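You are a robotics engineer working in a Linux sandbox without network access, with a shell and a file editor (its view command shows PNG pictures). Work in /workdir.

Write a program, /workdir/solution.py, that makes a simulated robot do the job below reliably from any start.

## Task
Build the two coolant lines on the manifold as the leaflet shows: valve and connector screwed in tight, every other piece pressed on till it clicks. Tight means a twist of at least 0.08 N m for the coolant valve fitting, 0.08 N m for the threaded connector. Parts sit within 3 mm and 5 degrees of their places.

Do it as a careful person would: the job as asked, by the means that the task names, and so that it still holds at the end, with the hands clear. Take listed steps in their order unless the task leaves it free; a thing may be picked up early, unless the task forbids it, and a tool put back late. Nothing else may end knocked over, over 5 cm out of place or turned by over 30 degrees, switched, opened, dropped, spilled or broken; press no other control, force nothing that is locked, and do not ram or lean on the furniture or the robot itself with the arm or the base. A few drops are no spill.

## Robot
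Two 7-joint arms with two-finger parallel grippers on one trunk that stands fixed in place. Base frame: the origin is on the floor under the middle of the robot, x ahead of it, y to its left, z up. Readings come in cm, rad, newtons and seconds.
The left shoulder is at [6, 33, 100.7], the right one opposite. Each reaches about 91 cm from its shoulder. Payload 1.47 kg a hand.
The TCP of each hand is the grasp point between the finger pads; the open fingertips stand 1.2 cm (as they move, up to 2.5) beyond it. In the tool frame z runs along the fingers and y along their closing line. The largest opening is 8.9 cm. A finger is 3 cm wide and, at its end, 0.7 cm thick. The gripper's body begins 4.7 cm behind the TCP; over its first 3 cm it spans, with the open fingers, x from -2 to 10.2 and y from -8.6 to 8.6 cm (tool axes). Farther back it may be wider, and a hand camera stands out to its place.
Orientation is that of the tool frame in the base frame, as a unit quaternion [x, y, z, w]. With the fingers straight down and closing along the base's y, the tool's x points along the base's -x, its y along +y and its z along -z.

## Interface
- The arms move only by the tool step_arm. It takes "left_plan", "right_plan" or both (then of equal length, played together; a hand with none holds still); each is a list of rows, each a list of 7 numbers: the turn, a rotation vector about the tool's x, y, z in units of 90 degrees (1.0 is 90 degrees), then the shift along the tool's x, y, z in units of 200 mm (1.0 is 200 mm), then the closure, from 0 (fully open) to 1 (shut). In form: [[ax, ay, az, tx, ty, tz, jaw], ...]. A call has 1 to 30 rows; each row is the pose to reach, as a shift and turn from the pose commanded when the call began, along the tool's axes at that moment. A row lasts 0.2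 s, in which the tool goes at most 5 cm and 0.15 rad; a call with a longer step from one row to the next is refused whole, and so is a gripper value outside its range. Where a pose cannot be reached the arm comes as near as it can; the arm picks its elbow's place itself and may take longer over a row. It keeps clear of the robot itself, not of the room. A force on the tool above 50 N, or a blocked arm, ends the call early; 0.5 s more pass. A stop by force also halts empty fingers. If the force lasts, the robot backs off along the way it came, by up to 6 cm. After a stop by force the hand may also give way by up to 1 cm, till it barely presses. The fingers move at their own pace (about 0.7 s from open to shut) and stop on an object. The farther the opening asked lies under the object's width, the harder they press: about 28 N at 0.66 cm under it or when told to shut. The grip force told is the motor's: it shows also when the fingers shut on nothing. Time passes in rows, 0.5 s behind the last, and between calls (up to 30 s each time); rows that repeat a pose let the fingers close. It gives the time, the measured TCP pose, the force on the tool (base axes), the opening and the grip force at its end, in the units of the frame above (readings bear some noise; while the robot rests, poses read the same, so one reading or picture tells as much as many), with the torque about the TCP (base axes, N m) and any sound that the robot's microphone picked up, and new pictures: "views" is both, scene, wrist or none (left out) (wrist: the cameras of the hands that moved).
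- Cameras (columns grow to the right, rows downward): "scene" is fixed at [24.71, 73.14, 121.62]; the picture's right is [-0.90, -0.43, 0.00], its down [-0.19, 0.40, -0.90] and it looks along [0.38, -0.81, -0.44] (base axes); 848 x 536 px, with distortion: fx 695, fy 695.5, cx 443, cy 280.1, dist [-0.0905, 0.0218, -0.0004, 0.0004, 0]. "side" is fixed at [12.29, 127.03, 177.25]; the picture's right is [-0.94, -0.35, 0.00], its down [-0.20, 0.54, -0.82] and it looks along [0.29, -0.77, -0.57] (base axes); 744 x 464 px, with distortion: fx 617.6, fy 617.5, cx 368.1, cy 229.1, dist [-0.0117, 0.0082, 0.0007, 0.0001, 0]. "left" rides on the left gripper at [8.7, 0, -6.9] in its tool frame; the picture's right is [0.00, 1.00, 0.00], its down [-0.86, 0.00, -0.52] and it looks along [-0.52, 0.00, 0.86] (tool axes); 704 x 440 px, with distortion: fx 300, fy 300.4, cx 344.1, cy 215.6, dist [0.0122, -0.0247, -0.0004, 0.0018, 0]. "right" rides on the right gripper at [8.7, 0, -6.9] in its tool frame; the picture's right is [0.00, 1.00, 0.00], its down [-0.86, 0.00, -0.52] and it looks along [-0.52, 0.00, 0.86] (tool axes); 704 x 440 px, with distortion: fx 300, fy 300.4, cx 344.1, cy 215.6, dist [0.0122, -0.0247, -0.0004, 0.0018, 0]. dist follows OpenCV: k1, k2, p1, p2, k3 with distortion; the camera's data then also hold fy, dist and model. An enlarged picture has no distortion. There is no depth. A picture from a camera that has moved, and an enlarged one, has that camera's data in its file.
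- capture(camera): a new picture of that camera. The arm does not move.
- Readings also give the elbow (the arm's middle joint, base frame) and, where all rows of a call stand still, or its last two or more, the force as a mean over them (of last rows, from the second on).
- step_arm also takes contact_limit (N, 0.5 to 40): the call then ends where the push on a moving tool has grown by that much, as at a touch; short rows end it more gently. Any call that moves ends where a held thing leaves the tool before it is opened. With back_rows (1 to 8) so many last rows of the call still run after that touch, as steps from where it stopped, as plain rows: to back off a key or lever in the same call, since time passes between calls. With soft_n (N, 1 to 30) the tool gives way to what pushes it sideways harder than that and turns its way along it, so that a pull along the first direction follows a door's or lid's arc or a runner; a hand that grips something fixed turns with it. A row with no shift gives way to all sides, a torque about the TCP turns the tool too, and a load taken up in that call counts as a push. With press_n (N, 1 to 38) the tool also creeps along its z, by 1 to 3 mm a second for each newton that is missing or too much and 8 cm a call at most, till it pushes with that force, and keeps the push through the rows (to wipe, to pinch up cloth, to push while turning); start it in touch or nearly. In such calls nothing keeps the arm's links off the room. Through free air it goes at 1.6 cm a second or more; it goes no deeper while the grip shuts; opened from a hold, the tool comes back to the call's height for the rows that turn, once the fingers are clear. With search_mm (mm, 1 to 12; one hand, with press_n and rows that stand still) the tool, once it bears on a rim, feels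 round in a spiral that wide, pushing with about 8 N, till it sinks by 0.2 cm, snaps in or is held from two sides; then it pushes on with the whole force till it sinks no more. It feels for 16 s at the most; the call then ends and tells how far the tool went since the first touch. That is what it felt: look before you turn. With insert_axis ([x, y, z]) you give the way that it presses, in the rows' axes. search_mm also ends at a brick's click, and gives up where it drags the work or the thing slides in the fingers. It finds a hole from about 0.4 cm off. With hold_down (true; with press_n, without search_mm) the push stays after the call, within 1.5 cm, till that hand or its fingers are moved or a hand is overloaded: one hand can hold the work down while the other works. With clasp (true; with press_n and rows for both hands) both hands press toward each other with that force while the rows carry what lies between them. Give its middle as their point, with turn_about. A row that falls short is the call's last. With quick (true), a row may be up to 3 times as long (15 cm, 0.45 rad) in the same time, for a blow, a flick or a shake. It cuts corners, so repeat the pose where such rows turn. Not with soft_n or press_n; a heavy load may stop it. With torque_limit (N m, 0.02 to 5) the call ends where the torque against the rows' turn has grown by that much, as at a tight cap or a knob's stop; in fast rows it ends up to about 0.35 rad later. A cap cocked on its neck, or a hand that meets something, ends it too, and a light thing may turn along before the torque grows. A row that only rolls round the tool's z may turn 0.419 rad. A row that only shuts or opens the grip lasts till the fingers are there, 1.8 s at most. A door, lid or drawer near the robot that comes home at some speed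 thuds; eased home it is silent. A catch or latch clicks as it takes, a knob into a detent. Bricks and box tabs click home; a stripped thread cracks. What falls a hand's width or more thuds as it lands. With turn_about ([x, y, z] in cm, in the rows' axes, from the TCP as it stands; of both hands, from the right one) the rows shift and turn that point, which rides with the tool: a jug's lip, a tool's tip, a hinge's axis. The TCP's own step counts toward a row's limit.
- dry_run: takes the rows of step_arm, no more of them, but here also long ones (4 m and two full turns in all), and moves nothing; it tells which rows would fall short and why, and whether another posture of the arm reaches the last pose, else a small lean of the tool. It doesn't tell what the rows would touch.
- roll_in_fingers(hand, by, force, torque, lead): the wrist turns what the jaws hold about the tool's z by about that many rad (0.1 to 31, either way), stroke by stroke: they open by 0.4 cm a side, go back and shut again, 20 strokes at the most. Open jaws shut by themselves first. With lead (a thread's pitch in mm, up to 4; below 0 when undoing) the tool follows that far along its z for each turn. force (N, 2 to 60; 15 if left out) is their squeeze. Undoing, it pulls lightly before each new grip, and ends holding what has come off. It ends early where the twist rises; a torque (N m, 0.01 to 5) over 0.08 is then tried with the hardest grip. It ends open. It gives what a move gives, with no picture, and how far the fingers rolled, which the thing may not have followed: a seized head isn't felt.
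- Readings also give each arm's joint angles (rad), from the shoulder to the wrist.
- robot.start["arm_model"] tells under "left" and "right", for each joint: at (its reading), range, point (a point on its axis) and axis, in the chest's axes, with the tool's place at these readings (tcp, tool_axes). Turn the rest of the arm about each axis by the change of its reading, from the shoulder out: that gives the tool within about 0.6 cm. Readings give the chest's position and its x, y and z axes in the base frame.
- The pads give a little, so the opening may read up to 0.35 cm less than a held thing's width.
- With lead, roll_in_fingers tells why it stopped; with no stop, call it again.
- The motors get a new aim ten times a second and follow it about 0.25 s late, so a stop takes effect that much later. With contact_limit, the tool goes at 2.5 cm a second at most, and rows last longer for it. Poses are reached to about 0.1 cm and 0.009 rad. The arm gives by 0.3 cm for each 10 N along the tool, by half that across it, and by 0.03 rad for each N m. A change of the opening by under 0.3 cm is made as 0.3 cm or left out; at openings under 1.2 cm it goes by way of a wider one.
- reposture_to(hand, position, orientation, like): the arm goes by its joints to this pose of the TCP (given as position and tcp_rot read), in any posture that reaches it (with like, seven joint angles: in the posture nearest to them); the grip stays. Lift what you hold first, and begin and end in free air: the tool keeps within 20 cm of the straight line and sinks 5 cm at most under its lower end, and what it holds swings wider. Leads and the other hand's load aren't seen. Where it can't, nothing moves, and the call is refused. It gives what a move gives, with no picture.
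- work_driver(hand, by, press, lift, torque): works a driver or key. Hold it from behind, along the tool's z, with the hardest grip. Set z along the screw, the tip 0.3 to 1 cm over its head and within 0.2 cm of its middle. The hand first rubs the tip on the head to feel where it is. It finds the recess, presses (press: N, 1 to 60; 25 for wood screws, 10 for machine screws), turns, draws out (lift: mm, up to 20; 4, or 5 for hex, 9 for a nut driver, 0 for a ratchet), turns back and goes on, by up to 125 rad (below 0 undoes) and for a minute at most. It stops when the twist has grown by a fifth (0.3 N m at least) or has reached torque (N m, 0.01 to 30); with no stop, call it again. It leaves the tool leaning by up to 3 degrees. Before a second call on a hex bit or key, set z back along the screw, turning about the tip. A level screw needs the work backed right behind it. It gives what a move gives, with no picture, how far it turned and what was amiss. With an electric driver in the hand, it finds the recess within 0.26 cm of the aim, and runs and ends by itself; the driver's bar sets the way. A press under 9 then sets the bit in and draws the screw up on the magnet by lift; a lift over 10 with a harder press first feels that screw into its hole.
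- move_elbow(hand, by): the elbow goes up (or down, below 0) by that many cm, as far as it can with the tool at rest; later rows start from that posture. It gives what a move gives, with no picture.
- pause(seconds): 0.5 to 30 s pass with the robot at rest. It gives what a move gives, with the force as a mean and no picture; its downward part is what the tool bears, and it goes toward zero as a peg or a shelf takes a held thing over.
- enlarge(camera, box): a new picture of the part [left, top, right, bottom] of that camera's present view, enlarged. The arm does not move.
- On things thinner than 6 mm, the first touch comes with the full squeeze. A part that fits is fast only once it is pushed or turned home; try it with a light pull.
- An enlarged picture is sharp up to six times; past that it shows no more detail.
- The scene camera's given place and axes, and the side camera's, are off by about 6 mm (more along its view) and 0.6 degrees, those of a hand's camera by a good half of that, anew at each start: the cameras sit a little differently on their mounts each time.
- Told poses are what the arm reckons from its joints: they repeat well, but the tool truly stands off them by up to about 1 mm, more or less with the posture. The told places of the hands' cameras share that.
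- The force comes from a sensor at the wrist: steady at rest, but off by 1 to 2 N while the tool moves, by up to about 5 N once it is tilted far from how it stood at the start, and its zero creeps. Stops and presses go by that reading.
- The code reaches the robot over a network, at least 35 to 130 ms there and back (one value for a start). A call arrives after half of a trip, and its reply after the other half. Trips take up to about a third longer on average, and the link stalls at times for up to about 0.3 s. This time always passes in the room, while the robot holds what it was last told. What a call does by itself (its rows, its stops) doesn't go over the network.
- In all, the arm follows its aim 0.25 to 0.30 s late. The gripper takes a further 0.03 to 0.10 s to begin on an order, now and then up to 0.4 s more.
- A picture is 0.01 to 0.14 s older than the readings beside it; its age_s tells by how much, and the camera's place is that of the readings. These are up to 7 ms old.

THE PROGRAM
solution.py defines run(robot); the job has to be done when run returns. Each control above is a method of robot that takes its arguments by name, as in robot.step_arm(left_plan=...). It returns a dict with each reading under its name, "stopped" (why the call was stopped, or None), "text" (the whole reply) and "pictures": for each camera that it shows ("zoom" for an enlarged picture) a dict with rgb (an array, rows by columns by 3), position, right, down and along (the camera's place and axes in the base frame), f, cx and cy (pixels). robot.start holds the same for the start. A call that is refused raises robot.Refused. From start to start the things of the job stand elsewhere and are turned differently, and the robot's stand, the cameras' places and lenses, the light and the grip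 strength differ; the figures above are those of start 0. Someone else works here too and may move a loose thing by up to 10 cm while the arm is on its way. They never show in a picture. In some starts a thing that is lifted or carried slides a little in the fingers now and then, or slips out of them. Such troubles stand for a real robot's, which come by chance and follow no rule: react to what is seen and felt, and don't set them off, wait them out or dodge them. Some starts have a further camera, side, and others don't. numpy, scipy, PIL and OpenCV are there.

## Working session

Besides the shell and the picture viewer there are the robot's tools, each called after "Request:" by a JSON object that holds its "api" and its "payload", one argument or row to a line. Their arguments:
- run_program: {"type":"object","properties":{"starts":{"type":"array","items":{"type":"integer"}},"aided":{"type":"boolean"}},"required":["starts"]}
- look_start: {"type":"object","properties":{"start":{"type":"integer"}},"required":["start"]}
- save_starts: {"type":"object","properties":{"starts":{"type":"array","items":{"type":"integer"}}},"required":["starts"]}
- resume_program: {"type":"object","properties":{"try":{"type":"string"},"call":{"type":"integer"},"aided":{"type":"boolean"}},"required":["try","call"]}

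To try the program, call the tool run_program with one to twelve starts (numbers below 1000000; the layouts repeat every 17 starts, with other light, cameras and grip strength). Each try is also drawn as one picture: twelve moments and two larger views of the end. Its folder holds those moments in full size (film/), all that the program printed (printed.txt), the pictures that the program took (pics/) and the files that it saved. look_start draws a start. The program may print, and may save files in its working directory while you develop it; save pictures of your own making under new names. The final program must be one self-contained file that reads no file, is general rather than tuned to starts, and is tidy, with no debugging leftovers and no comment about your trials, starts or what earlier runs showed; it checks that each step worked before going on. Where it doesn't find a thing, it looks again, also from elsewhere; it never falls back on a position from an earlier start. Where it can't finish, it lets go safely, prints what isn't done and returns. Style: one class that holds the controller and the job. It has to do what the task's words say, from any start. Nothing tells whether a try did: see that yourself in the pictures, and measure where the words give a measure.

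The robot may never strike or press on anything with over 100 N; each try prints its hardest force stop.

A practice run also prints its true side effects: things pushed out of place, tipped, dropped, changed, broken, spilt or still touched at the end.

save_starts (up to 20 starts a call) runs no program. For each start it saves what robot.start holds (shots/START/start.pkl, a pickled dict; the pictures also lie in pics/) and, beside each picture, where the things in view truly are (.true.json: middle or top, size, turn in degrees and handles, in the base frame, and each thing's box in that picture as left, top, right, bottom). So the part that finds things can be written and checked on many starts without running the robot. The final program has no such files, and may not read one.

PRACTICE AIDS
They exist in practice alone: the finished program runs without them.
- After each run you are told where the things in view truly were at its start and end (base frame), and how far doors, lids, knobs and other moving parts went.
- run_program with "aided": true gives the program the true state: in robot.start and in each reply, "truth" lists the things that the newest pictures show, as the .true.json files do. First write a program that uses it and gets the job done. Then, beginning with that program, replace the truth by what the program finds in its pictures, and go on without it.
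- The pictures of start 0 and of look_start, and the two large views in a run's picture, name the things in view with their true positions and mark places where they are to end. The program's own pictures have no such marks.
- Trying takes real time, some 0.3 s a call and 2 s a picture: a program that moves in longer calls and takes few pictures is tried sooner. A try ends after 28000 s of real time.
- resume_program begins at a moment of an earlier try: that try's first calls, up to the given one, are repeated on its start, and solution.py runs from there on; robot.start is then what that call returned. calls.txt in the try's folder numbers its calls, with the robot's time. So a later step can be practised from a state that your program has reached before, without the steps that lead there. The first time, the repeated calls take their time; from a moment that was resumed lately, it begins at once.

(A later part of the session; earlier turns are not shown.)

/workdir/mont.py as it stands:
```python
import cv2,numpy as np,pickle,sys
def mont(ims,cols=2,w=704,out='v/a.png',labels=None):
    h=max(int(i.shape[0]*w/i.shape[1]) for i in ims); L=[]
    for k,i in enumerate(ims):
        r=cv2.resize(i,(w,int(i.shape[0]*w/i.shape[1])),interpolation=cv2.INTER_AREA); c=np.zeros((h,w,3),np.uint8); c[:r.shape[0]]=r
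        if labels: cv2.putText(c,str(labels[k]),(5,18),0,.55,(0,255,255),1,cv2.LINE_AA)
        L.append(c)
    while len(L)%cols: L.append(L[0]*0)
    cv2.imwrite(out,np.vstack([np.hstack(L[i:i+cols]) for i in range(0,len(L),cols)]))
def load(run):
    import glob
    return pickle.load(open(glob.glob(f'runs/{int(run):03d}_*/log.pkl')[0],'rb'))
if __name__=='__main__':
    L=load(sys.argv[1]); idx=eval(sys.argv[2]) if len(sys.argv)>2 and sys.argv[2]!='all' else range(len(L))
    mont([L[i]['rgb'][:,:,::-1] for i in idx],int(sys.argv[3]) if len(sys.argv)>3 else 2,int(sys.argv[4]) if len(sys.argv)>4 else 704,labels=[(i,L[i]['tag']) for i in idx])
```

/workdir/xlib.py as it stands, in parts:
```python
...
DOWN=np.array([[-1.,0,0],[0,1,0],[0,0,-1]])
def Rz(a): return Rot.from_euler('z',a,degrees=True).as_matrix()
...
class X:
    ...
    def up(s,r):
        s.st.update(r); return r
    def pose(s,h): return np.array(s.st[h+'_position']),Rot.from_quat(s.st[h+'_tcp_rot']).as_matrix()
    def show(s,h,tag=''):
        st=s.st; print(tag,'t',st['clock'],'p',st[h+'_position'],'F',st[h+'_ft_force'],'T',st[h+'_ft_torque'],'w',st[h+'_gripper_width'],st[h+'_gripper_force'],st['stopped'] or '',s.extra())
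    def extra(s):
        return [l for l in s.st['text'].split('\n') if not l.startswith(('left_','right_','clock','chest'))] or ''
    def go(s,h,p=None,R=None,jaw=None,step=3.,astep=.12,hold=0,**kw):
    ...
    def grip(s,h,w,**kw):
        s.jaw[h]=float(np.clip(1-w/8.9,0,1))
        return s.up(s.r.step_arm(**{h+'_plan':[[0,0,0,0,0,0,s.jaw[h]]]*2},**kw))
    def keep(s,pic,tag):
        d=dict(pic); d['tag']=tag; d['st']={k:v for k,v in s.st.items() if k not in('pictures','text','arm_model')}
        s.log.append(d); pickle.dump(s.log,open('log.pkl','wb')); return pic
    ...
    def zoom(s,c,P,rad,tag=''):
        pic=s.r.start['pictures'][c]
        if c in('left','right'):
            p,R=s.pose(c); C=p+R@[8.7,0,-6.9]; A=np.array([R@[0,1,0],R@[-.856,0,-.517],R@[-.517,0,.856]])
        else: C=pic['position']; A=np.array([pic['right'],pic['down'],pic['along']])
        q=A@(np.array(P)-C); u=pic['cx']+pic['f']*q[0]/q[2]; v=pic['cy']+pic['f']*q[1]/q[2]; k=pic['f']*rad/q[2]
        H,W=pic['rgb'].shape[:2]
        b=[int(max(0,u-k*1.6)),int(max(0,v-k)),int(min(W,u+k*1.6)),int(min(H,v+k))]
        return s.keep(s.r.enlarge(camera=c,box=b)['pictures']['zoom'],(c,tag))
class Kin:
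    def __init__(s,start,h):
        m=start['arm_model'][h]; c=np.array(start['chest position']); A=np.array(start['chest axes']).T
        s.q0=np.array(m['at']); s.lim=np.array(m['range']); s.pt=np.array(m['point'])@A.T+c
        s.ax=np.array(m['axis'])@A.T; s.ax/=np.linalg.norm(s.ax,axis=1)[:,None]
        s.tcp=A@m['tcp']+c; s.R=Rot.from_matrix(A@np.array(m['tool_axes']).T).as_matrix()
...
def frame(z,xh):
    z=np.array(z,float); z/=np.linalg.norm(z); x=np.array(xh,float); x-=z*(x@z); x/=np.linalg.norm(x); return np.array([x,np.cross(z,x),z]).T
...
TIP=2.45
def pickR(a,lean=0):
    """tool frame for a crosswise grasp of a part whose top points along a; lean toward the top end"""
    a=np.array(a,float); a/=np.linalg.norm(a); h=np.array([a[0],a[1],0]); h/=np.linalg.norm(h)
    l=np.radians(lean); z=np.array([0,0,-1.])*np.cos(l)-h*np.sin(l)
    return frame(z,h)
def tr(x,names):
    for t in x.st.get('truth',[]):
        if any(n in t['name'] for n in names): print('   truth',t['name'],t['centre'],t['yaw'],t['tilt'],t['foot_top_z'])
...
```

View /workdir/v/a.png

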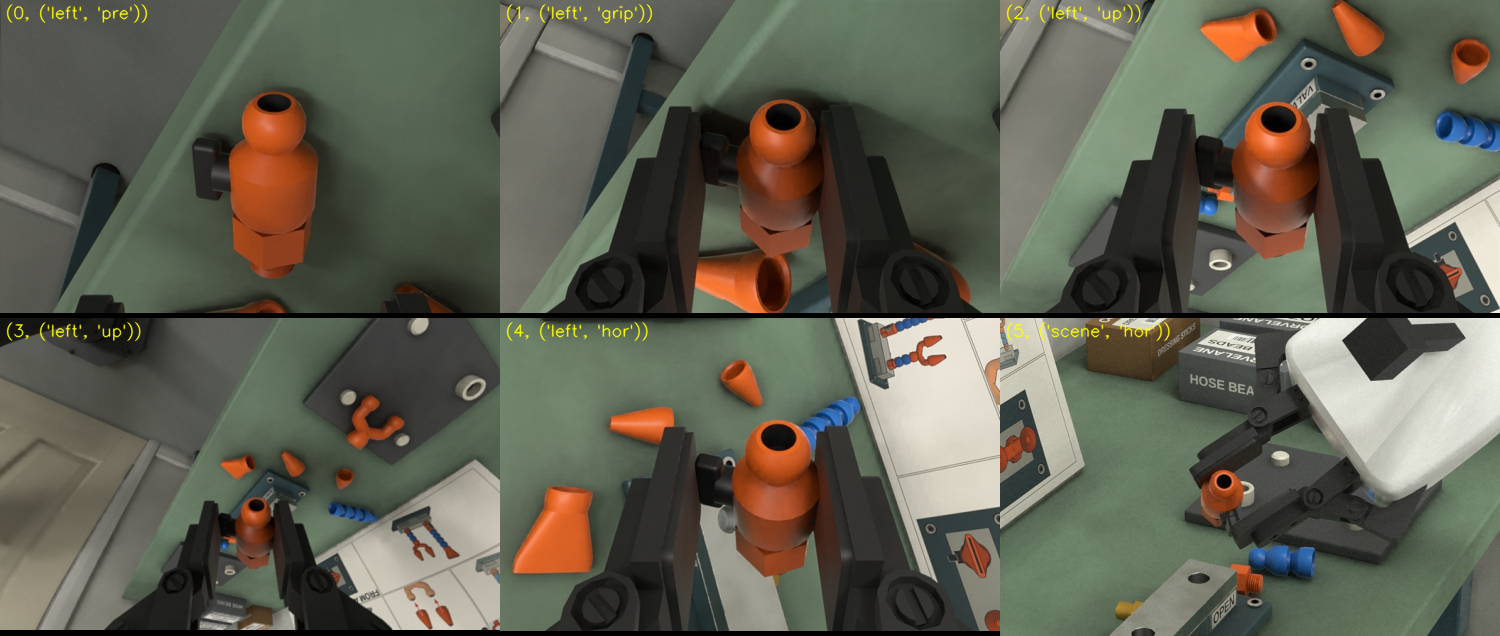

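```bash
cd /workdir; cat > kin1.py <<'E'
def rot_y(a):
    c, s, o = np.cos(a), np.sin(a), np.zeros_like(a)
    return np.stack([c, o, s, o, o + 1, o, -s, o, c], -1).reshape(np.shape(a) + (3, 3))
def rot_z(a):
    c, s, o = np.cos(a), np.sin(a), np.zeros_like(a)
    return np.stack([c, -s, o, s, c, o, o, o, o + 1], -1).reshape(np.shape(a) + (3, 3))
def unit(v):
    v = np.asarray(v, float)
    return v / np.maximum(np.linalg.norm(v, axis=-1, keepdims=True), 1e-9)
class Arm:
    def __init__(self, start, hand):
        k=Kin(start,hand); p,R,P,A=k.fk(np.zeros(7))
        self.shoulder=P[0]; self.upper=(P[3]-P[0])*[1,0,1]; self.fore=(P[5]-P[3])*[1,0,1]; self.reach=(p-P[5])*[1,0,1]
        self.sign=np.sign([A[i][2-i%2] for i in range(7)]); self.tool=np.round(R); self.lim=k.lim
    def fk(self,q):
        q=np.asarray(q,float)*self.sign
        R3=rot_z(q[...,0])@rot_y(q[...,1])@rot_z(q[...,2]); R4=R3@rot_y(q[...,3]); R6=R4@rot_z(q[...,4])@rot_y(q[...,5])
        E=self.shoulder+R3@self.upper; W=E+R4@self.fore
        return W+R6@self.reach, R6@rot_z(q[...,6])@self.tool, E, W, R3,R4,R6
    def ik(self,p,R,n=120,margin=.1):
        q7=np.linspace(-3.05,3.05,n); R6=R@self.tool.T@rot_z(-q7)
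        d=p-R6@self.reach-self.shoulder; L=np.linalg.norm(d,axis=-1); lu,lf=np.linalg.norm(self.upper),np.linalg.norm(self.fore)
        c4=(L*L-lu*lu-lf*lf)/(2*lu*lf); q4=np.arctan2(self.upper[0],self.upper[2])-np.arctan2(self.fore[0],self.fore[2])+np.arccos(np.clip(c4,-1,1))
        d3=self.upper+rot_y(q4)@self.fore; g=np.arctan2(d3[:,0],d3[:,2]); d=d/L[:,None]; a6=R6[:,:,1]; al=(a6*d).sum(1)
        e1=unit(a6-al[:,None]*d); c=-al/np.tan(q4-g)/np.sqrt(np.maximum(1-al*al,1e-9)); ok=(abs(c4)<1)&(abs(c)<1)
        out=[]
        q7,R6,q4,g,d,e1,c=(v[ok] for v in(q7,R6,q4,g,d,e1,c))
        for sg in(1,-1):
            n_=c[:,None]*e1+sg*np.sqrt(1-c*c)[:,None]*np.cross(d,e1)
            R3=np.stack([n_,np.cross(d,n_),d],-1)@rot_y(-g); M=np.swapaxes(R3@rot_y(q4),1,2)@R6
            q5=np.arctan2(-M[:,0,1],M[:,1,1]); q6=np.arctan2(-M[:,2,0],M[:,2,2])
            for s2 in(1,-1):
                out.append(np.stack([np.arctan2(s2*R3[:,1,2],s2*R3[:,0,2]),s2*np.arccos(np.clip(R3[:,2,2],-1,1)),np.arctan2(s2*R3[:,2,1],-s2*R3[:,2,0]),q4,q5,q6,q7],-1))
        q=np.concatenate(out)*self.sign
        return q[((q>self.lim[:,0]+margin)&(q<self.lim[:,1]-margin)).all(1)]
E
cat kin1.py >> xlib.py; cat > t1.py <<'E'
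exec(open('xlib.py').read())
d=pickle.load(open('shots/0/start.pkl','rb'))
for h in('left','right'):
  A=Arm(d,h); K=Kin(d,h)
  for R in (frame([np.cos(.1745),0,-np.sin(.1745)],[0,0,1]),DOWN):
    p=np.array([60.5,8.5,79.5]); t=time.time(); Q=A.ik(p,R); print(h,len(Q),time.time()-t)
    P,RR,E,W,*_=A.fk(Q); print(abs(P-p).max(),abs(RR-R).max(), K.fk(Q[0])[0]-p)
    m=np.minimum(Q-A.lim[:,0],A.lim[:,1]-Q).min(1)
    for i in [i for i in range(0,len(Q),4) if Q[i,1]>0]: print(Q[i].round(2),E[i].round(0),W[i].round(0),round(m[i],2))
E
python3 t1.py
```

```text
left 181 0.001149892807006836
2.842170943040401e-14 5.508269070018318e-16 [ 0.001  0.001 -0.005]
[ 0.63  0.62 -0.    2.21 -2.45  1.15  2.95] [ 23.  20. 121.] [37. 10. 91.] 0.11
[ 0.14  0.69  0.48  2.25 -2.58  1.32  2.74] [ 28.  28. 120.] [37. 11. 91.] 0.31
[-0.2   0.86  0.8   2.27 -2.72  1.45  2.54] [ 31.  34. 117.] [37. 13. 90.] 0.33
[-0.42  1.07  0.98  2.29 -2.88  1.54  2.33] [ 33.  40. 112.] [37. 14. 89.] 0.18
[-0.81  1.83  1.19  2.29  2.87  1.54  1.67] [29. 50. 91.] [36. 16. 84.] 0.19
[ 1.88  1.83 -1.29  1.91 -2.87  0.1  -1.51] [ 2.  5. 92.] [36.  1. 83.] 0.18
[ 1.87  1.77 -1.29  1.93 -2.73  0.12 -1.72] [ 3.  4. 94.] [36.  1. 85.] 0.29
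[ 1.85  1.69 -1.27  1.96 -2.59  0.16 -1.92] [ 3.  4. 96.] [37.  1. 86.] 0.37
[ 1.82  1.59 -1.25  1.99 -2.48  0.22 -2.13] [ 3.  3. 98.] [37.  2. 88.] 0.47
[ 1.79  1.47 -1.21  2.02 -2.38  0.3  -2.33] [  4.   3. 102.] [37.  3. 89.] 0.59
[ 1.73  1.3  -1.13  2.06 -2.31  0.42 -2.54] [  6.   4. 106.] [37.  4. 90.] 0.52
[ 1.62  1.1  -1.01  2.1  -2.28  0.57 -2.74] [  9.   5. 111.] [37.  6. 91.] 0.31
[ 1.43  0.88 -0.8   2.14 -2.3   0.77 -2.95] [ 13.   9. 116.] [37.  7. 91.] 0.11
[ 1.87  1.96 -1.3   2.3  -0.01 -0.52  2.02] [ 3.  6. 88.] [37. 15. 87.] 0.1
[ 1.85  1.89 -1.24  2.29  0.15 -0.53  1.82] [ 3.  5. 90.] [37. 16. 86.] 0.17
[ 1.82  1.81 -1.18  2.28  0.32 -0.54  1.61] [ 4.  5. 92.] [36. 16. 84.] 0.25
[ 1.77  1.73 -1.11  2.26  0.47 -0.57  1.41] [ 5.  4. 94.] [36. 16. 83.] 0.32
[ 1.72  1.65 -1.05  2.24  0.61 -0.61  1.2 ] [ 6.  4. 96.] [36. 16. 81.] 0.41
[ 1.65  1.55 -0.97  2.2   0.72 -0.68  1.  ] [ 8.  3. 98.] [35. 15. 80.] 0.51
[ 1.55  1.44 -0.87  2.17  0.81 -0.77  0.79] [ 11.   4. 101.] [35. 14. 79.] 0.62
[ 1.42  1.31 -0.73  2.13  0.86 -0.89  0.59] [ 14.   5. 104.] [35. 13. 78.] 0.75
[ 1.23  1.19 -0.54  2.09  0.85 -1.04  0.38] [ 18.   7. 107.] [35. 11. 77.] 0.62
[ 0.99  1.1  -0.3   2.05  0.81 -1.19  0.18] [ 23.  10. 109.] [35. 10. 76.] 0.47
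[ 0.73  1.07 -0.02  2.01  0.72 -1.34 -0.03] [ 27.  14. 110.] [35.  8. 76.] 0.32
[ 0.48  1.11  0.26  1.97  0.62 -1.47 -0.23] [ 31.  19. 109.] [35.  7. 77.] 0.19
left 37 0.00080108642578125
2.842170943040401e-14 4.580661950881307e-16 [ 0.008 -0.009  0.001]
[ 1.23  1.92 -2.01  1.59  1.95  1.99  2.95] [20.  8. 93.] [ 53.   7. 104.] 0.11
[-0.47  1.31  1.41  1.58 -1.31  1.42 -2.08] [ 34.  41. 107.] [ 57.  15. 104.] 0.75
[-0.25  0.86  0.87  1.63 -0.75  1.02 -2.28] [ 31.  35. 117.] [ 56.  14. 104.] 0.77
[ 0.04  0.69  0.47  1.66 -0.38  0.88 -2.49] [ 28.  30. 120.] [ 54.  13. 104.] 0.57
[ 0.38  0.63  0.06  1.67 -0.04  0.84 -2.69] [ 26.  25. 121.] [ 54.  12. 104.] 0.36
[ 0.72  0.66 -0.35  1.67  0.29  0.86 -2.9 ] [ 24.  20. 121.] [ 53.  10. 104.] 0.16
right 175 0.0007410049438476562
2.842170943040401e-14 5.551115123125783e-16 [-0.002  0.002 -0.002]
[ 1.66  1.95 -1.66  1.22 -2.45 -0.46 -1.82] [ 9. -5. 90.] [37. 16. 86.] 0.11
[ 1.65  1.9  -1.55  1.18 -2.73 -0.44 -1.61] [ 9. -5. 91.] [36. 16. 84.] 0.16
[ 1.63  1.8  -1.31  1.17  2.94 -0.43 -1.15] [ 9. -5. 93.] [36. 15. 81.] 0.11
[ 1.62  1.75 -1.2   1.19  2.67 -0.44 -0.95] [ 9. -4. 93.] [35. 15. 79.] 0.31
[ 1.61  1.7  -1.08  1.23  2.39 -0.47 -0.74] [10. -4. 95.] [35. 14. 78.] 0.36
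[ 1.57  1.62 -0.95  1.28  2.09 -0.53 -0.54] [10. -4. 96.] [35. 12. 77.] 0.44
[-0.21  1.91  1.38  1.87  2.94  1.69  1.67] [ 34. -34.  90.] [36.  1. 84.] 0.11
[ 0.02  1.3   1.03  1.85 -2.75  1.63  2.18] [ 35. -28. 106.] [37.  2. 88.] 0.31
[ 0.23  1.06  0.77  1.83 -2.5   1.49  2.38] [ 32. -23. 112.] [37.  3. 89.] 0.55
[ 0.61  0.88  0.32  1.79 -2.24  1.25  2.59] [ 26. -17. 116.] [37.  5. 90.] 0.47
[ 1.23  0.91 -0.43  1.74 -1.93  0.85  2.79] [ 17.  -9. 115.] [37.  6. 91.] 0.26
[ 0.48  1.64  1.04  1.18  0.33 -1.54 -1.05] [ 30. -16.  96.] [36. 15. 80.] 0.12
[ 0.59  1.49  0.73  1.21  0.61 -1.46 -0.85] [ 29. -14.  99.] [35. 14. 79.] 0.2
[ 0.77  1.37  0.36  1.25  0.89 -1.32 -0.64] [ 26. -11. 102.] [35. 13. 78.] 0.34
[ 1.09  1.32 -0.13  1.31  1.24 -1.06 -0.44] [ 20.  -7. 103.] [35. 12. 77.] 0.59
[ 1.88  1.91 -1.3   1.8   0.81  0.    1.15] [ 2. -6. 90.] [36.  2. 81.] 0.15
[ 1.88  1.86 -1.29  1.84  0.56 -0.03  1.36] [ 2. -5. 91.] [36.  1. 82.] 0.2
[ 1.87  1.82 -1.3   1.86  0.32 -0.05  1.56] [ 3. -5. 92.] [36.  1. 84.] 0.24
[ 1.87  1.79 -1.32  1.87  0.08 -0.06  1.77] [ 3. -4. 93.] [36.  1. 85.] 0.27
[ 1.86  1.77 -1.35  1.87 -0.15 -0.06  1.97] [ 3. -4. 94.] [37.  2. 87.] 0.29
[ 1.85  1.74 -1.36  1.85 -0.39 -0.05  2.18] [ 3. -4. 95.] [37.  2. 88.] 0.32
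[ 1.84  1.7  -1.37  1.83 -0.64 -0.03  2.38] [ 3. -4. 96.] [37.  3. 89.] 0.36
[ 1.82  1.64 -1.36  1.79 -0.9   0.02  2.59] [ 4. -3. 97.] [37.  5. 90.] 0.42
[ 1.78  1.52 -1.29  1.74 -1.21  0.12  2.79] [  5.  -3. 101.] [37.  6. 91.] 0.26
right 38 0.0007371902465820312
2.842170943040401e-14 4.47363781467465e-16 [0.002 0.005 0.005]
[ 1.15  1.78 -2.08  1.03  2.03  1.88 -2.9 ] [22. -8. 97.] [ 53.   7. 104.] 0.16
[ 0.21  1.86  2.26  1.05 -2.22  1.96 -2.13] [ 34. -23.  95.] [ 56.   2. 104.] 0.2
[ 0.99  1.06 -0.62  1.07  0.58  1.17 -2.74] [ 24. -12. 111.] [ 54.   6. 104.] 0.31
[ 0.71  0.96 -0.11  1.1   0.1   1.09 -2.54] [ 27. -16. 113.] [ 54.   4. 104.] 0.52
[ 0.44  0.99  0.38  1.09 -0.35  1.12 -2.33] [ 30. -20. 113.] [ 55.   3. 104.] 0.72
[ 0.18  1.19  0.98  1.05 -0.93  1.3  -2.13] [ 33. -24. 109.] [ 56.   2. 104.] 0.87
```

```bash
cd /workdir; cat >> xlib.py <<'E'
def jgo(x,h,q,n=1):
    A=Arm(x.r.start if 'arm_model' in x.r.start else pickle.load(open('/workdir/shots/0/start.pkl','rb')),h); q0=np.array(x.st[h+'_joint angles'])
    for i in range(1,n+1):
        qq=q0+(q-q0)*i/n; p,R,*_=A.fk(qq); t=x.st['clock']
        r=x.r.reposture_to(hand=h,position=[float(v) for v in p],orientation=Rot.from_matrix(R).as_quat().tolist(),like=[float(v) for v in qq]); x.up(r)
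        print('  jgo',p,'dq',np.array(x.st[h+'_joint angles'])-qq,'dp',x.pose(h)[0]-p,'dt %.1f'%(x.st['clock']-t),r['stopped'],[e for e in x.extra() if 'allow' not in e])
def best(x,h,p,R,pref=None,minz=0):
    A=Arm(x.r.start,h); Q=A.ik(np.array(p,float),R); q0=np.array(x.st[h+'_joint angles']) if pref is None else np.array(pref)
    m=np.minimum(Q-A.lim[:,0],A.lim[:,1]-Q).min(1); E=A.fk(Q)[2]
    c=np.linalg.norm(Q-q0,axis=1)*.3+4*np.maximum(0,.5-m)+.1*np.maximum(0,108-E[:,2])
    return Q[c.argmin()]
E
cat > e3.py <<'E'
def run(robot):
    x=X(robot); h='left'
    x.go('right',[40,-28,100])
    a=np.array([np.cos(np.radians(121)),np.sin(np.radians(121)),0])
    R=pickR(a,10)
    G=np.array([52.1,17,73.0])+a*0.55   # grasp point on the bbox middle
    depth=TIP-0.6   # z of the part axis in the tool
    p=G-R[:,2]*depth
    x.grip(h,4.6)
    q=best(x,h,p+[0,0,8],R,[.4,.4,0,1.8,0,1,0]); print(q); jgo(x,h,q,2)
    x.go(h,p,R,step=1,contact_limit=8); x.show(h,'down'); print(x.st['left_joint angles'])
    x.grip(h,0); x.show(h,'grip')
    x.go(h,p+[0,0,10],R); x.show(h,'up')
    R2=frame([np.cos(.1745),0,-np.sin(.1745)],[0,0,1])
    port=np.array([62,8.5,76.0])
    p=port+[0,0,3.25+3]-R2[:,2]*depth+[0,.45,0]*np.array(1)*(-1)
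    q=best(x,h,p+[-3,0,4],R2); print(q); jgo(x,h,q,1)
    x.go(h,p,R2); x.show(h,'horiz'); print(x.st['left_joint angles'])
    P,Q=x.pose(h); x.zoom(h,P+Q[:,2]*depth,4,'hor'); x.zoom('scene',port+[0,0,3],5,'hor');  x.zoom('side',port+[0,0,3],7,'hor'); x.up(robot.capture(camera='scene')); tr(x,['valve'])
    x.zoom('right',port+[0,0,3],5,'hor')
E
cat xlib.py e3.py > solution.py
```

```text
(no output)
```

Request:
{"api": "run_program", "payload": {
  "starts": [0],
  "aided": true
}}

```text
start 0: the program crashed; ended at 17 s after 8 calls; force stops 0; side effects: cl valve is still touched; picture: runs/008_start0/film.png
truly, at the start (base frame, cm): coolant valve fitting middle [52.1, 17.0, 72.9], turned -149.0 degrees; threaded connector middle [61.8, -3.1, 73.0], turned 103.0 degrees; short hose piece middle [60.2, -6.9, 73.0], turned 15.0 degrees; two-way branch middle [63.4, 23.3, 73.9], turned 179.0 degrees; round nozzle middle [68.2, 15.7, 72.8], turned -95.0 degrees; round nozzle middle [60.0, 14.8, 72.8], turned 27.0 degrees; long hose piece middle [74.7, 11.9, 73.0], turned 12.0 degrees; flat nozzle middle [54.9, 10.9, 72.8], turned -21.0 degrees; hose board middle [62.0, -17.3, 73.0], turned -90.0 degrees; hose board middle [64.1, 27.7, 73.0], turned -92.0 degrees; knurled chuck nut middle [58.2, 41.7, 74.3], turned -90.0 degrees; spares box middle [62.0, -32.8, 74.2], turned 4.0 degrees; depth stop middle [64.8, 41.7, 74.5], turned -90.0 degrees; chuck parts board middle [64.0, 41.7, 73.2], turned -90.0 degrees; long steel blank middle [70.6, 41.7, 77.2], turned -90.0 degrees; spares box middle [63.0, -41.8, 74.2], turned -3.0 degrees
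truly, at the end (base frame, cm): coolant valve fitting middle [52.2, 16.9, 82.9], turned -149.0 degrees; threaded connector middle [61.8, -3.1, 73.0], turned 103.0 degrees; short hose piece middle [60.2, -6.9, 73.0], turned 15.0 degrees; two-way branch middle [63.4, 23.3, 73.9], turned 179.0 degrees; round nozzle middle [68.2, 15.7, 72.8], turned -95.0 degrees; round nozzle middle [60.0, 14.8, 72.8], turned 27.0 degrees; long hose piece middle [74.7, 11.9, 73.0], turned 12.0 degrees; flat nozzle middle [54.9, 10.9, 72.8], turned -21.0 degrees; hose board middle [64.1, 27.7, 73.0], turned -92.0 degrees; knurled chuck nut middle [58.2, 41.7, 74.3], turned -90.0 degrees; depth stop middle [64.8, 41.7, 74.5], turned -90.0 degrees; chuck parts board middle [64.0, 41.7, 73.2], turned -90.0 degrees; long steel blank middle [70.6, 41.7, 77.2], turned -90.0 degrees; spares box middle [62.0, -32.8, 74.2], turned 4.0 degrees; coolant line leaflet middle [86.4, 6.0, 86.7], turned -90.0 degrees; hose board middle [62.0, -17.3, 73.0], turned -90.0 degrees
[ 0.662  0.194 -0.368  2.295  0.352  0.562  2.127]
  jgo [49.674 17.092 95.487] dq [-0.026 -0.001  0.024  0.001  0.003  0.    -0.002] dp [-0.034  0.028  0.033] dt 3.5 None []
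  jgo [51.651 17.747 82.822] dq [ 0.001  0.001 -0.002 -0.002  0.004  0.    -0.003] dp [ 0.049 -0.017 -0.032] dt 3.6 None []
down t 14.4 p [51.63, 17.81, 74.85] F [0.1, -0.5, 0.1] T [0.07, 0.01, 0.01] w 4.56 0.1  ["left joints allow a turn about the tool's z of: [6.283, -1.396]"]
[0.576, 0.398, -0.246, 2.29, 0.576, 0.382, 1.936]
grip t 15.6 p [51.63, 17.81, 74.86] F [0.1, -0.6, -0.1] T [0.08, 0.02, 0.01] w 3.17 28.1  ["left joints allow a turn about the tool's z of: [6.283, -1.396]"]
up t 17.2 p [51.6, 17.7, 84.84] F [-0.2, -0.2, 0.1] T [0.03, -0.03, 0.01] w 3.17 27.9  ["left joints allow a turn about the tool's z of: [5.236, -0.873]"]
[ 1.675  1.193 -0.927  2.364  0.775 -0.774  0.692]
Traceback (most recent call last):
  File "solution.py", line 150, in run
    q=best(x,h,p+[-3,0,4],R2); print(q); jgo(x,h,q,1)
                                         ~~~^^^^^^^^^
  File "solution.py", line 127, in jgo
    r=x.r.reposture_to(hand=h,position=[float(v) for v in p],orientation=Rot.from_matrix(R).as_quat().tolist(),like=[float(v) for v in qq]); x.up(r)
Refused: it found no way there; nothing moved
```

```bash
cd /workdir; python3 mont.py 8 all 2 600
```

```text
Traceback (most recent call last):
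  File "/workdir/mont.py", line 14, in <module>
    L=load(sys.argv[1]); idx=eval(sys.argv[2]) if len(sys.argv)>2 and sys.argv[2]!='all' else range(len(L))
  File "/workdir/mont.py", line 12, in load
    return pickle.load(open(glob.glob(f'runs/{int(run):03d}_*/log.pkl')[0],'rb'))
                            ~~~~~~~~~~~~~~~~~~~~~~~~~~~~~~~~~~~~~~~~~~~^^^
IndexError: list index out of range
```

View /workdir/v/a.png

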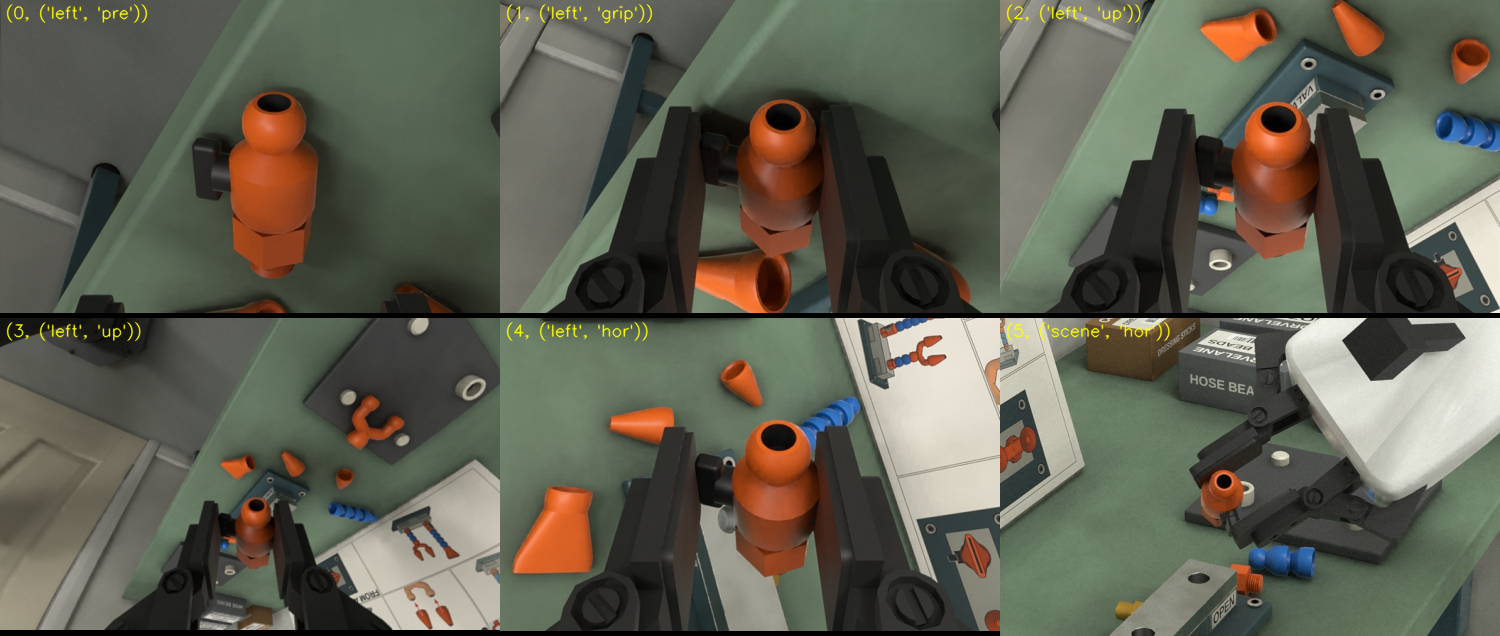

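```bash
cd /workdir; python3 - <<'E'
s=open('xlib.py').read()
s=s.replace("A=Arm(x.r.start if 'arm_model' in x.r.start else pickle.load(open('/workdir/shots/0/start.pkl','rb')),h)","A=Arm(START0,h)").replace("A=Arm(x.r.start,h)","A=Arm(START0,h)").replace("pic=s.r.start['pictures'][c]","pic=START0['pictures'][c]").replace("H,W=pic['rgb'].shape[:2]","H,W=pic['shape'][:2]")
import pickle,numpy as np
d=pickle.load(open('shots/0/start.pkl','rb'))
S={k:d[k] for k in('arm_model','chest position','chest axes')}
S['pictures']={c:{**{k:(v.tolist() if isinstance(v,np.ndarray) else v) for k,v in p.items() if k!='rgb'},'shape':p['rgb'].shape} for c,p in d['pictures'].items()}
s+='START0='+repr(S)+'\n'
open('xlib.py','w').write(s)
E
cat > t1.py <<'E'
exec(open('xlib.py').read())
A=Arm(START0,'left'); q0=np.array([0.66,0.19,-0.36,2.29,0.35,0.56,2.1])
for q in ([ 1.675,1.193,-0.927,2.364,0.775,-0.774,0.692],[.99,.9,-.3,2.3,.8,-1.19,.18]):
  P,R,E,W,*_=A.fk(q0+(q-q0)*np.linspace(0,1,6)[:,None]); print(np.hstack([P,E]).round(1))
E
python3 t1.py
cat > e3.py <<'E'
def run(robot):
    x=X(robot); h='left'; depth=TIP-0.6; print(list(robot.start))
    R2=frame([np.cos(.1745),0,-np.sin(.1745)],[0,0,1])
    port=np.array([62,8.5,76.0])
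    p=port+[0,0,3.25+3]-R2[:,2]*depth+[0,.45,0]*np.array(1)*(-1)
    q=best(x,h,p+[-3,0,4],R2,[.8,.9,-.1,2.3,.8,-1.2,0]); print(q); jgo(x,h,q,1)
    x.go(h,p,R2); x.show(h,'horiz'); print(x.st['left_joint angles'])
    P,Q=x.pose(h); x.zoom(h,P+Q[:,2]*depth,4,'hor'); x.zoom('scene',port+[0,0,3],5,'hor');  x.zoom('side',port+[0,0,3],27,'hor'); x.up(robot.capture(camera='scene')); tr(x,['valve'])
    x.go('right',[52,-12,90],frame([.3,1,-.4],[0,0,1])@Rz(0)) if False else None
E
cat xlib.py e3.py > solution.py
```

```text
[[ 51.8  17.3  83.2  15.3  28.1 128.6]
 [ 53.4  16.4  77.3  17.9  22.8 126. ]
 [ 55.   16.7  74.2  18.2  16.9 122.6]
 [ 56.9  16.5  74.8  16.3  11.4 118.4]
 [ 58.3  14.   79.2  12.4   7.  113.7]
 [ 57.2   8.   86.6   7.2   4.3 108.6]]
[[ 51.8  17.3  83.2  15.3  28.1 128.6]
 [ 56.2  15.5  80.7  17.8  24.9 126.8]
 [ 59.2  14.6  79.4  19.7  21.6 124.5]
 [ 60.6  14.2  79.4  21.   18.2 121.8]
 [ 60.1  13.9  80.7  21.6  15.  118.6]
 [ 57.6  13.1  83.   21.6  12.1 115. ]]
```

Request:
{"api": "resume_program", "payload": {
  "try": "008_start0",
  "call": 7,
  "aided": true
}}

```text
start 0: the program crashed; ended at 17 s after 1 calls; force stops 0; side effects: cl valve is still touched; picture: runs/009_start0/film.png
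truly, at the start (base frame, cm): coolant valve fitting middle [52.1, 17.0, 72.9], turned -149.0 degrees; threaded connector middle [61.8, -3.1, 73.0], turned 103.0 degrees; short hose piece middle [60.2, -6.9, 73.0], turned 15.0 degrees; two-way branch middle [63.4, 23.3, 73.9], turned 179.0 degrees; round nozzle middle [68.2, 15.7, 72.8], turned -95.0 degrees; round nozzle middle [60.0, 14.8, 72.8], turned 27.0 degrees; long hose piece middle [74.7, 11.9, 73.0], turned 12.0 degrees; flat nozzle middle [54.9, 10.9, 72.8], turned -21.0 degrees; hose board middle [62.0, -17.3, 73.0], turned -90.0 degrees; hose board middle [64.1, 27.7, 73.0], turned -92.0 degrees; knurled chuck nut middle [58.2, 41.7, 74.3], turned -90.0 degrees; spares box middle [62.0, -32.8, 74.2], turned 4.0 degrees; depth stop middle [64.8, 41.7, 74.5], turned -90.0 degrees; chuck parts board middle [64.0, 41.7, 73.2], turned -90.0 degrees; long steel blank middle [70.6, 41.7, 77.2], turned -90.0 degrees; spares box middle [63.0, -41.8, 74.2], turned -3.0 degrees
truly, at the end (base frame, cm): coolant valve fitting middle [52.2, 16.9, 82.9], turned -149.0 degrees; threaded connector middle [61.8, -3.1, 73.0], turned 103.0 degrees; short hose piece middle [60.2, -6.9, 73.0], turned 15.0 degrees; two-way branch middle [63.4, 23.3, 73.9], turned 179.0 degrees; round nozzle middle [68.2, 15.7, 72.8], turned -95.0 degrees; round nozzle middle [60.0, 14.8, 72.8], turned 27.0 degrees; long hose piece middle [74.7, 11.9, 73.0], turned 12.0 degrees; flat nozzle middle [54.9, 10.9, 72.8], turned -21.0 degrees; hose board middle [64.1, 27.7, 73.0], turned -92.0 degrees; knurled chuck nut middle [58.2, 41.7, 74.3], turned -90.0 degrees; depth stop middle [64.8, 41.7, 74.5], turned -90.0 degrees; chuck parts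 board middle [64.0, 41.7, 73.2], turned -90.0 degrees; long steel blank middle [70.6, 41.7, 77.2], turned -90.0 degrees; spares box middle [62.0, -32.8, 74.2], turned 4.0 degrees; coolant line leaflet middle [86.4, 6.0, 86.7], turned -90.0 degrees; hose board middle [62.0, -17.3, 73.0], turned -90.0 degrees
['stopped', 'text', 'clock', 'left_position', 'left_tcp_rot', 'left_ft_force', 'left_ft_torque', 'left_gripper_width', 'left_gripper_force', 'left_joint angles', 'left_elbow', 'right_position', 'right_tcp_rot', 'right_ft_force', 'right_ft_torque', 'right_gripper_width', 'right_gripper_force', 'right_joint angles', 'right_elbow', "left joints allow a turn about the tool's z of", 'chest position', 'chest axes', 'truth', 'pictures', 'arm_model']
[ 1.109  0.858 -0.339  2.258  0.852 -1.167  0.128]
Traceback (most recent call last):
  File "solution.py", line 140, in run
    q=best(x,h,p+[-3,0,4],R2,[.8,.9,-.1,2.3,.8,-1.2,0]); print(q); jgo(x,h,q,1)
                                                                   ~~~^^^^^^^^^
  File "solution.py", line 127, in jgo
    r=x.r.reposture_to(hand=h,position=[float(v) for v in p],orientation=Rot.from_matrix(R).as_quat().tolist(),like=[float(v) for v in qq]); x.up(r)
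Refused: it found no way there; nothing moved
```

```bash
cd /workdir; cat > e3.py <<'E'
def run(robot):
    x=X(robot); h='left'; depth=TIP-0.6
    R2=frame([np.cos(.1745),0,-np.sin(.1745)],[0,0,1])
    port=np.array([62,8.5,76.0])
    p=port+[0,0,3.25+3]-R2[:,2]*depth+[0,.45,0]*np.array(1)*(-1)
    x.go(h,[55,12,90],pickR([1,0,0],0));print(x.st['left_joint angles'])
    x.go(h,p+[-2,0,5],R2); x.show(h,'horiz'); print(x.st['left_joint angles'])
    x.go(h,p,R2); x.show(h,'horiz'); print(x.st['left_joint angles'])
    P,Q=x.pose(h); x.zoom(h,P+Q[:,2]*depth,4,'hor'); x.zoom('scene',port+[0,0,3],5,'hor');  x.zoom('side',port+[-20,0,13],27,'hor'); x.up(robot.capture(camera='scene')); tr(x,['valve'])
    x.zoom('right',port+[0,0,3],5,'hor')
E
cat xlib.py e3.py > solution.py
```

```text
(no output)
```

Request:
{"api": "resume_program", "payload": {
  "try": "008_start0",
  "call": 7,
  "aided": true
}}

```text
start 0: the program ran to its end; ended at 26 s after 8 calls; force stops 0; side effects: cl valve is still touched; picture: runs/010_start0/film.png
truly, at the start (base frame, cm): coolant valve fitting middle [52.1, 17.0, 72.9], turned -149.0 degrees; threaded connector middle [61.8, -3.1, 73.0], turned 103.0 degrees; short hose piece middle [60.2, -6.9, 73.0], turned 15.0 degrees; two-way branch middle [63.4, 23.3, 73.9], turned 179.0 degrees; round nozzle middle [68.2, 15.7, 72.8], turned -95.0 degrees; round nozzle middle [60.0, 14.8, 72.8], turned 27.0 degrees; long hose piece middle [74.7, 11.9, 73.0], turned 12.0 degrees; flat nozzle middle [54.9, 10.9, 72.8], turned -21.0 degrees; hose board middle [62.0, -17.3, 73.0], turned -90.0 degrees; hose board middle [64.1, 27.7, 73.0], turned -92.0 degrees; knurled chuck nut middle [58.2, 41.7, 74.3],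 turned -90.0 degrees; spares box middle [62.0, -32.8, 74.2], turned 4.0 degrees; depth stop middle [64.8, 41.7, 74.5], turned -90.0 degrees; chuck parts board middle [64.0, 41.7, 73.2], turned -90.0 degrees; long steel blank middle [70.6, 41.7, 77.2], turned -90.0 degrees; spares box middle [63.0, -41.8, 74.2], turned -3.0 degrees
truly, at the end (base frame, cm): coolant valve fitting middle [62.1, 8.3, 81.5], turned 164.0 degrees; threaded connector middle [61.8, -3.1, 73.0], turned 103.0 degrees; short hose piece middle [60.2, -6.9, 73.0], turned 15.0 degrees; two-way branch middle [63.4, 23.3, 73.9], turned 179.0 degrees; round nozzle middle [68.2, 15.7, 72.8], turned -95.0 degrees; round nozzle middle [60.0, 14.8, 72.8], turned 27.0 degrees; long hose piece middle [74.7, 11.9, 73.0], turned 12.0 degrees; flat nozzle middle [54.9, 10.9, 72.8], turned -21.0 degrees; hose board middle [64.1, 27.7, 73.0], turned -92.0 degrees; coolant line leaflet middle [86.4, 6.0, 86.7], turned -90.0 degrees; hose board middle [62.0, -17.3, 73.0], turned -90.0 degrees; spares box middle [62.0, -32.8, 74.2], turned 4.0 degrees; knurled chuck nut middle [58.2, 41.7, 74.3], turned -90.0 degrees; depth stop middle [64.8, 41.7, 74.5], turned -90.0 degrees; chuck parts board middle [64.0, 41.7, 73.2], turned -90.0 degrees; long steel blank middle [70.6, 41.7, 77.2], turned -90.0 degrees
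[0.532, 0.283, -0.138, 1.883, 0.042, 0.984, 0.379]
horiz t 24.4 p [58.23, 8.0, 87.58] F [-0.5, -0.8, -0.6] T [0.02, -0.09, 0.07] w 3.17 28.1  ["left joints allow a turn about the tool's z of: [6.283, -0.175]"]
[1.093, 0.389, -0.443, 2.323, -2.347, 0.944, 2.943]
horiz t 25.5 p [60.13, 8.09, 82.58] F [-1.0, -1.3, 0.3] T [0.05, 0.03, 0.14] w 3.17 27.5  ["left joints allow a turn about the tool's z of: [6.283, 0.0]"]
[1.066, 0.585, -0.431, 2.22, -2.354, 0.96, 3.047]
   truth coolant valve fitting [62.1, 8.3, 81.5] 164.0 0 [78.8, 84.3]
```

```bash
cd /workdir; rm v/a.png; python3 mont.py 10 all 2 600; cat runs/010*/calls.txt | tail -9
```

```text
7 17.2 s step_arm
8 21.4 s step_arm
9 24.4 s step_arm
10 25.5 s step_arm
11 25.5 s enlarge
12 25.6 s enlarge
13 25.8 s enlarge
14 25.9 s capture
15 26.0 s enlarge
```

View /workdir/v/a.png

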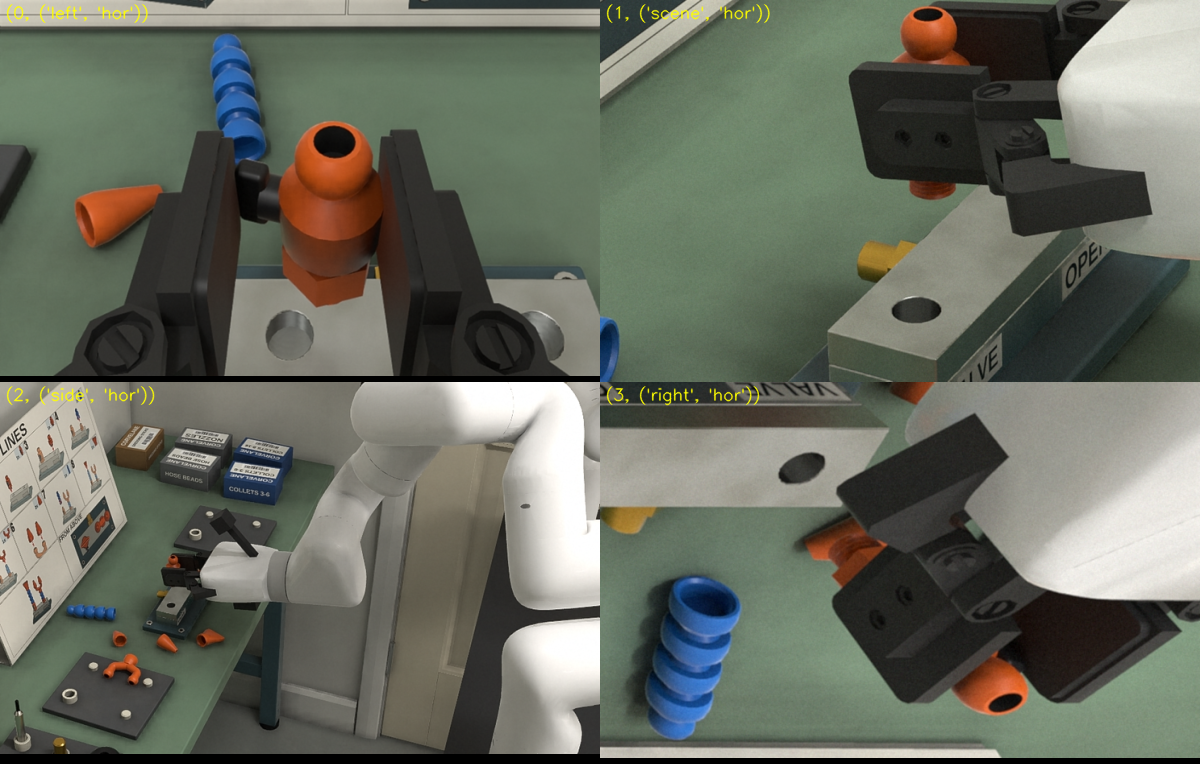

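```bash
cd /workdir; cat > e3.py <<'E'
def run(robot):
    x=X(robot); h='left'; depth=TIP-0.6
    port=np.array([62,8.5,76.0])
    p,R=x.pose(h); p=p+[0.04,.68,0]
    def look(tag):
        x.zoom('scene',port+[0,0,2.5],4,tag); x.up(robot.capture(camera='scene')); tr(x,['valve'])
    x.go(h,p-[0,0,2],R); x.show(h); look('above')
    for i in range(6):
        x.go(h,p-[0,0,2.4+.25*i],R,step=.2,hold=2,contact_limit=4); x.show(h,'down')
        if x.st['stopped']: break
    look('in')
    x.grip(h,4.4); x.show(h,'open'); look('open')
    p,R=x.pose(h); x.go(h,p+[-3,0,8],R); look('away')
    x.go(h,[60,8.5,92],pickR([1,0,0],0)); print(x.st['left_joint angles'])
    x.zoom(h,port+[0,0,2],4,'top')
E
cat xlib.py e3.py > solution.py
```

```text
(no output)
```

Request:
{"api": "resume_program", "payload": {
  "try": "010_start0",
  "call": 10,
  "aided": true
}}

```text
start 0: the program ran to its end; ended at 40 s after 18 calls; force stops 0; side effects: none; picture: runs/011_start0/film.png
truly, at the start (base frame, cm): coolant valve fitting middle [52.1, 17.0, 72.9], turned -149.0 degrees; threaded connector middle [61.8, -3.1, 73.0], turned 103.0 degrees; short hose piece middle [60.2, -6.9, 73.0], turned 15.0 degrees; two-way branch middle [63.4, 23.3, 73.9], turned 179.0 degrees; round nozzle middle [68.2, 15.7, 72.8], turned -95.0 degrees; round nozzle middle [60.0, 14.8, 72.8], turned 27.0 degrees; long hose piece middle [74.7, 11.9, 73.0], turned 12.0 degrees; flat nozzle middle [54.9, 10.9, 72.8], turned -21.0 degrees; hose board middle [62.0, -17.3, 73.0], turned -90.0 degrees; hose board middle [64.1, 27.7, 73.0], turned -92.0 degrees; knurled chuck nut middle [58.2, 41.7, 74.3], turned -90.0 degrees; spares box middle [62.0, -32.8, 74.2], turned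 4.0 degrees; depth stop middle [64.8, 41.7, 74.5], turned -90.0 degrees; chuck parts board middle [64.0, 41.7, 73.2], turned -90.0 degrees; long steel blank middle [70.6, 41.7, 77.2], turned -90.0 degrees; spares box middle [63.0, -41.8, 74.2], turned -3.0 degrees
truly, at the end (base frame, cm): coolant valve fitting middle [64.0, 19.0, 73.6], turned -158.0 degrees; threaded connector middle [61.8, -3.1, 73.0], turned 103.0 degrees; short hose piece middle [60.2, -6.9, 73.0], turned 15.0 degrees; two-way branch middle [63.3, 24.3, 73.9], turned 164.0 degrees; round nozzle middle [68.2, 15.7, 72.8], turned -95.0 degrees; round nozzle middle [59.8, 15.2, 72.8], turned -60.0 degrees; long hose piece middle [74.7, 11.9, 73.0], turned 12.0 degrees; flat nozzle middle [54.9, 10.9, 72.8], turned -21.0 degrees; coolant line leaflet middle [86.4, 6.0, 86.7], turned -90.0 degrees; hose board middle [64.1, 27.7, 73.0], turned -92.0 degrees; hose board middle [62.0, -17.3, 73.0], turned -90.0 degrees; spares box middle [62.0, -32.8, 74.2], turned 4.0 degrees; spares box middle [63.0, -41.8, 74.2], turned -3.0 degrees; knurled chuck nut middle [58.2, 41.7, 74.3], turned -90.0 degrees; depth stop middle [64.8, 41.7, 74.5], turned -90.0 degrees; long steel blank middle [70.6, 41.7, 77.2], turned -90.0 degrees
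 t 26.4 p [60.2, 8.78, 80.67] F [-0.9, -1.3, -0.6] T [0.04, -0.11, 0.14] w 3.17 28.0  ["left joints allow a turn about the tool's z of: [6.283, 0.0]"]
   truth coolant valve fitting [62.1, 8.9, 79.6] 164.0 0 [76.9, 82.3]
down t 28.3 p [60.19, 8.8, 80.05] F [-0.8, -1.5, -0.9] T [0.04, -0.14, 0.17] w 3.17 28.1  ["left joints allow a turn about the tool's z of: [6.283, 0.0]"]
down t 29.5 p [60.17, 8.8, 79.95] F [-0.7, -1.5, -0.6] T [0.05, -0.1, 0.18] w 3.17 27.8  ["left joints allow a turn about the tool's z of: [6.283, 0.0]"]
down t 30.9 p [60.16, 8.77, 79.67] F [-0.7, -1.3, -0.5] T [0.05, -0.09, 0.14] w 3.17 27.2  ["left joints allow a turn about the tool's z of: [6.283, 0.0]"]
down t 32.3 p [60.15, 8.78, 79.43] F [-0.8, -1.3, -0.2] T [0.05, -0.04, 0.14] w 3.17 27.8  ["left joints allow a turn about the tool's z of: [6.283, 0.0]"]
STOP stopped in row 4 (left hand): the force on the tool changed by as much as was asked; the commanded pose now lies on the row's line, as far along as the tool got
down t 33.8 p [60.3, 8.82, 79.31] F [-0.7, -1.3, 0.2] T [0.04, -0.1, 0.15] w 3.17 28.1 stopped in row 4 (left hand): the force on the tool changed by as much as was asked; the commanded pose now lies on the row's line, as far along as the tool got ["left joints allow a turn about the tool's z of: [6.283, 0.0]", "stopped in row 4 (left hand): the force on the tool changed by as much as was asked; the commanded pose now lies on the row's line, as far along as the tool got"]
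   truth coolant valve fitting [62.2, 9.0, 78.3] 164.0 0 [75.6, 81.0]
open t 35.3 p [60.3, 8.82, 79.31] F [-0.5, -1.3, -0.5] T [0.05, -0.11, 0.16] w 4.37 0.0  ["left joints allow a turn about the tool's z of: [6.283, 0.0]"]
   truth coolant valve fitting [62.2, 9.4, 78.1] 165.0 9 [75.2, 81.1]
   truth coolant valve fitting [64.0, 19.0, 73.6] -158.0 100 [71.2, 75.9]
[0.391, 0.449, 0.042, 1.58, -0.017, 1.11, 0.438]
```

```bash
cd /workdir; rm v/a.png; python3 mont.py 11 all 3 450; cat runs/011*/calls.txt | tail -4
```

```text
25 36.8 s enlarge
26 36.9 s capture
27 40.1 s step_arm
28 40.2 s enlarge
```

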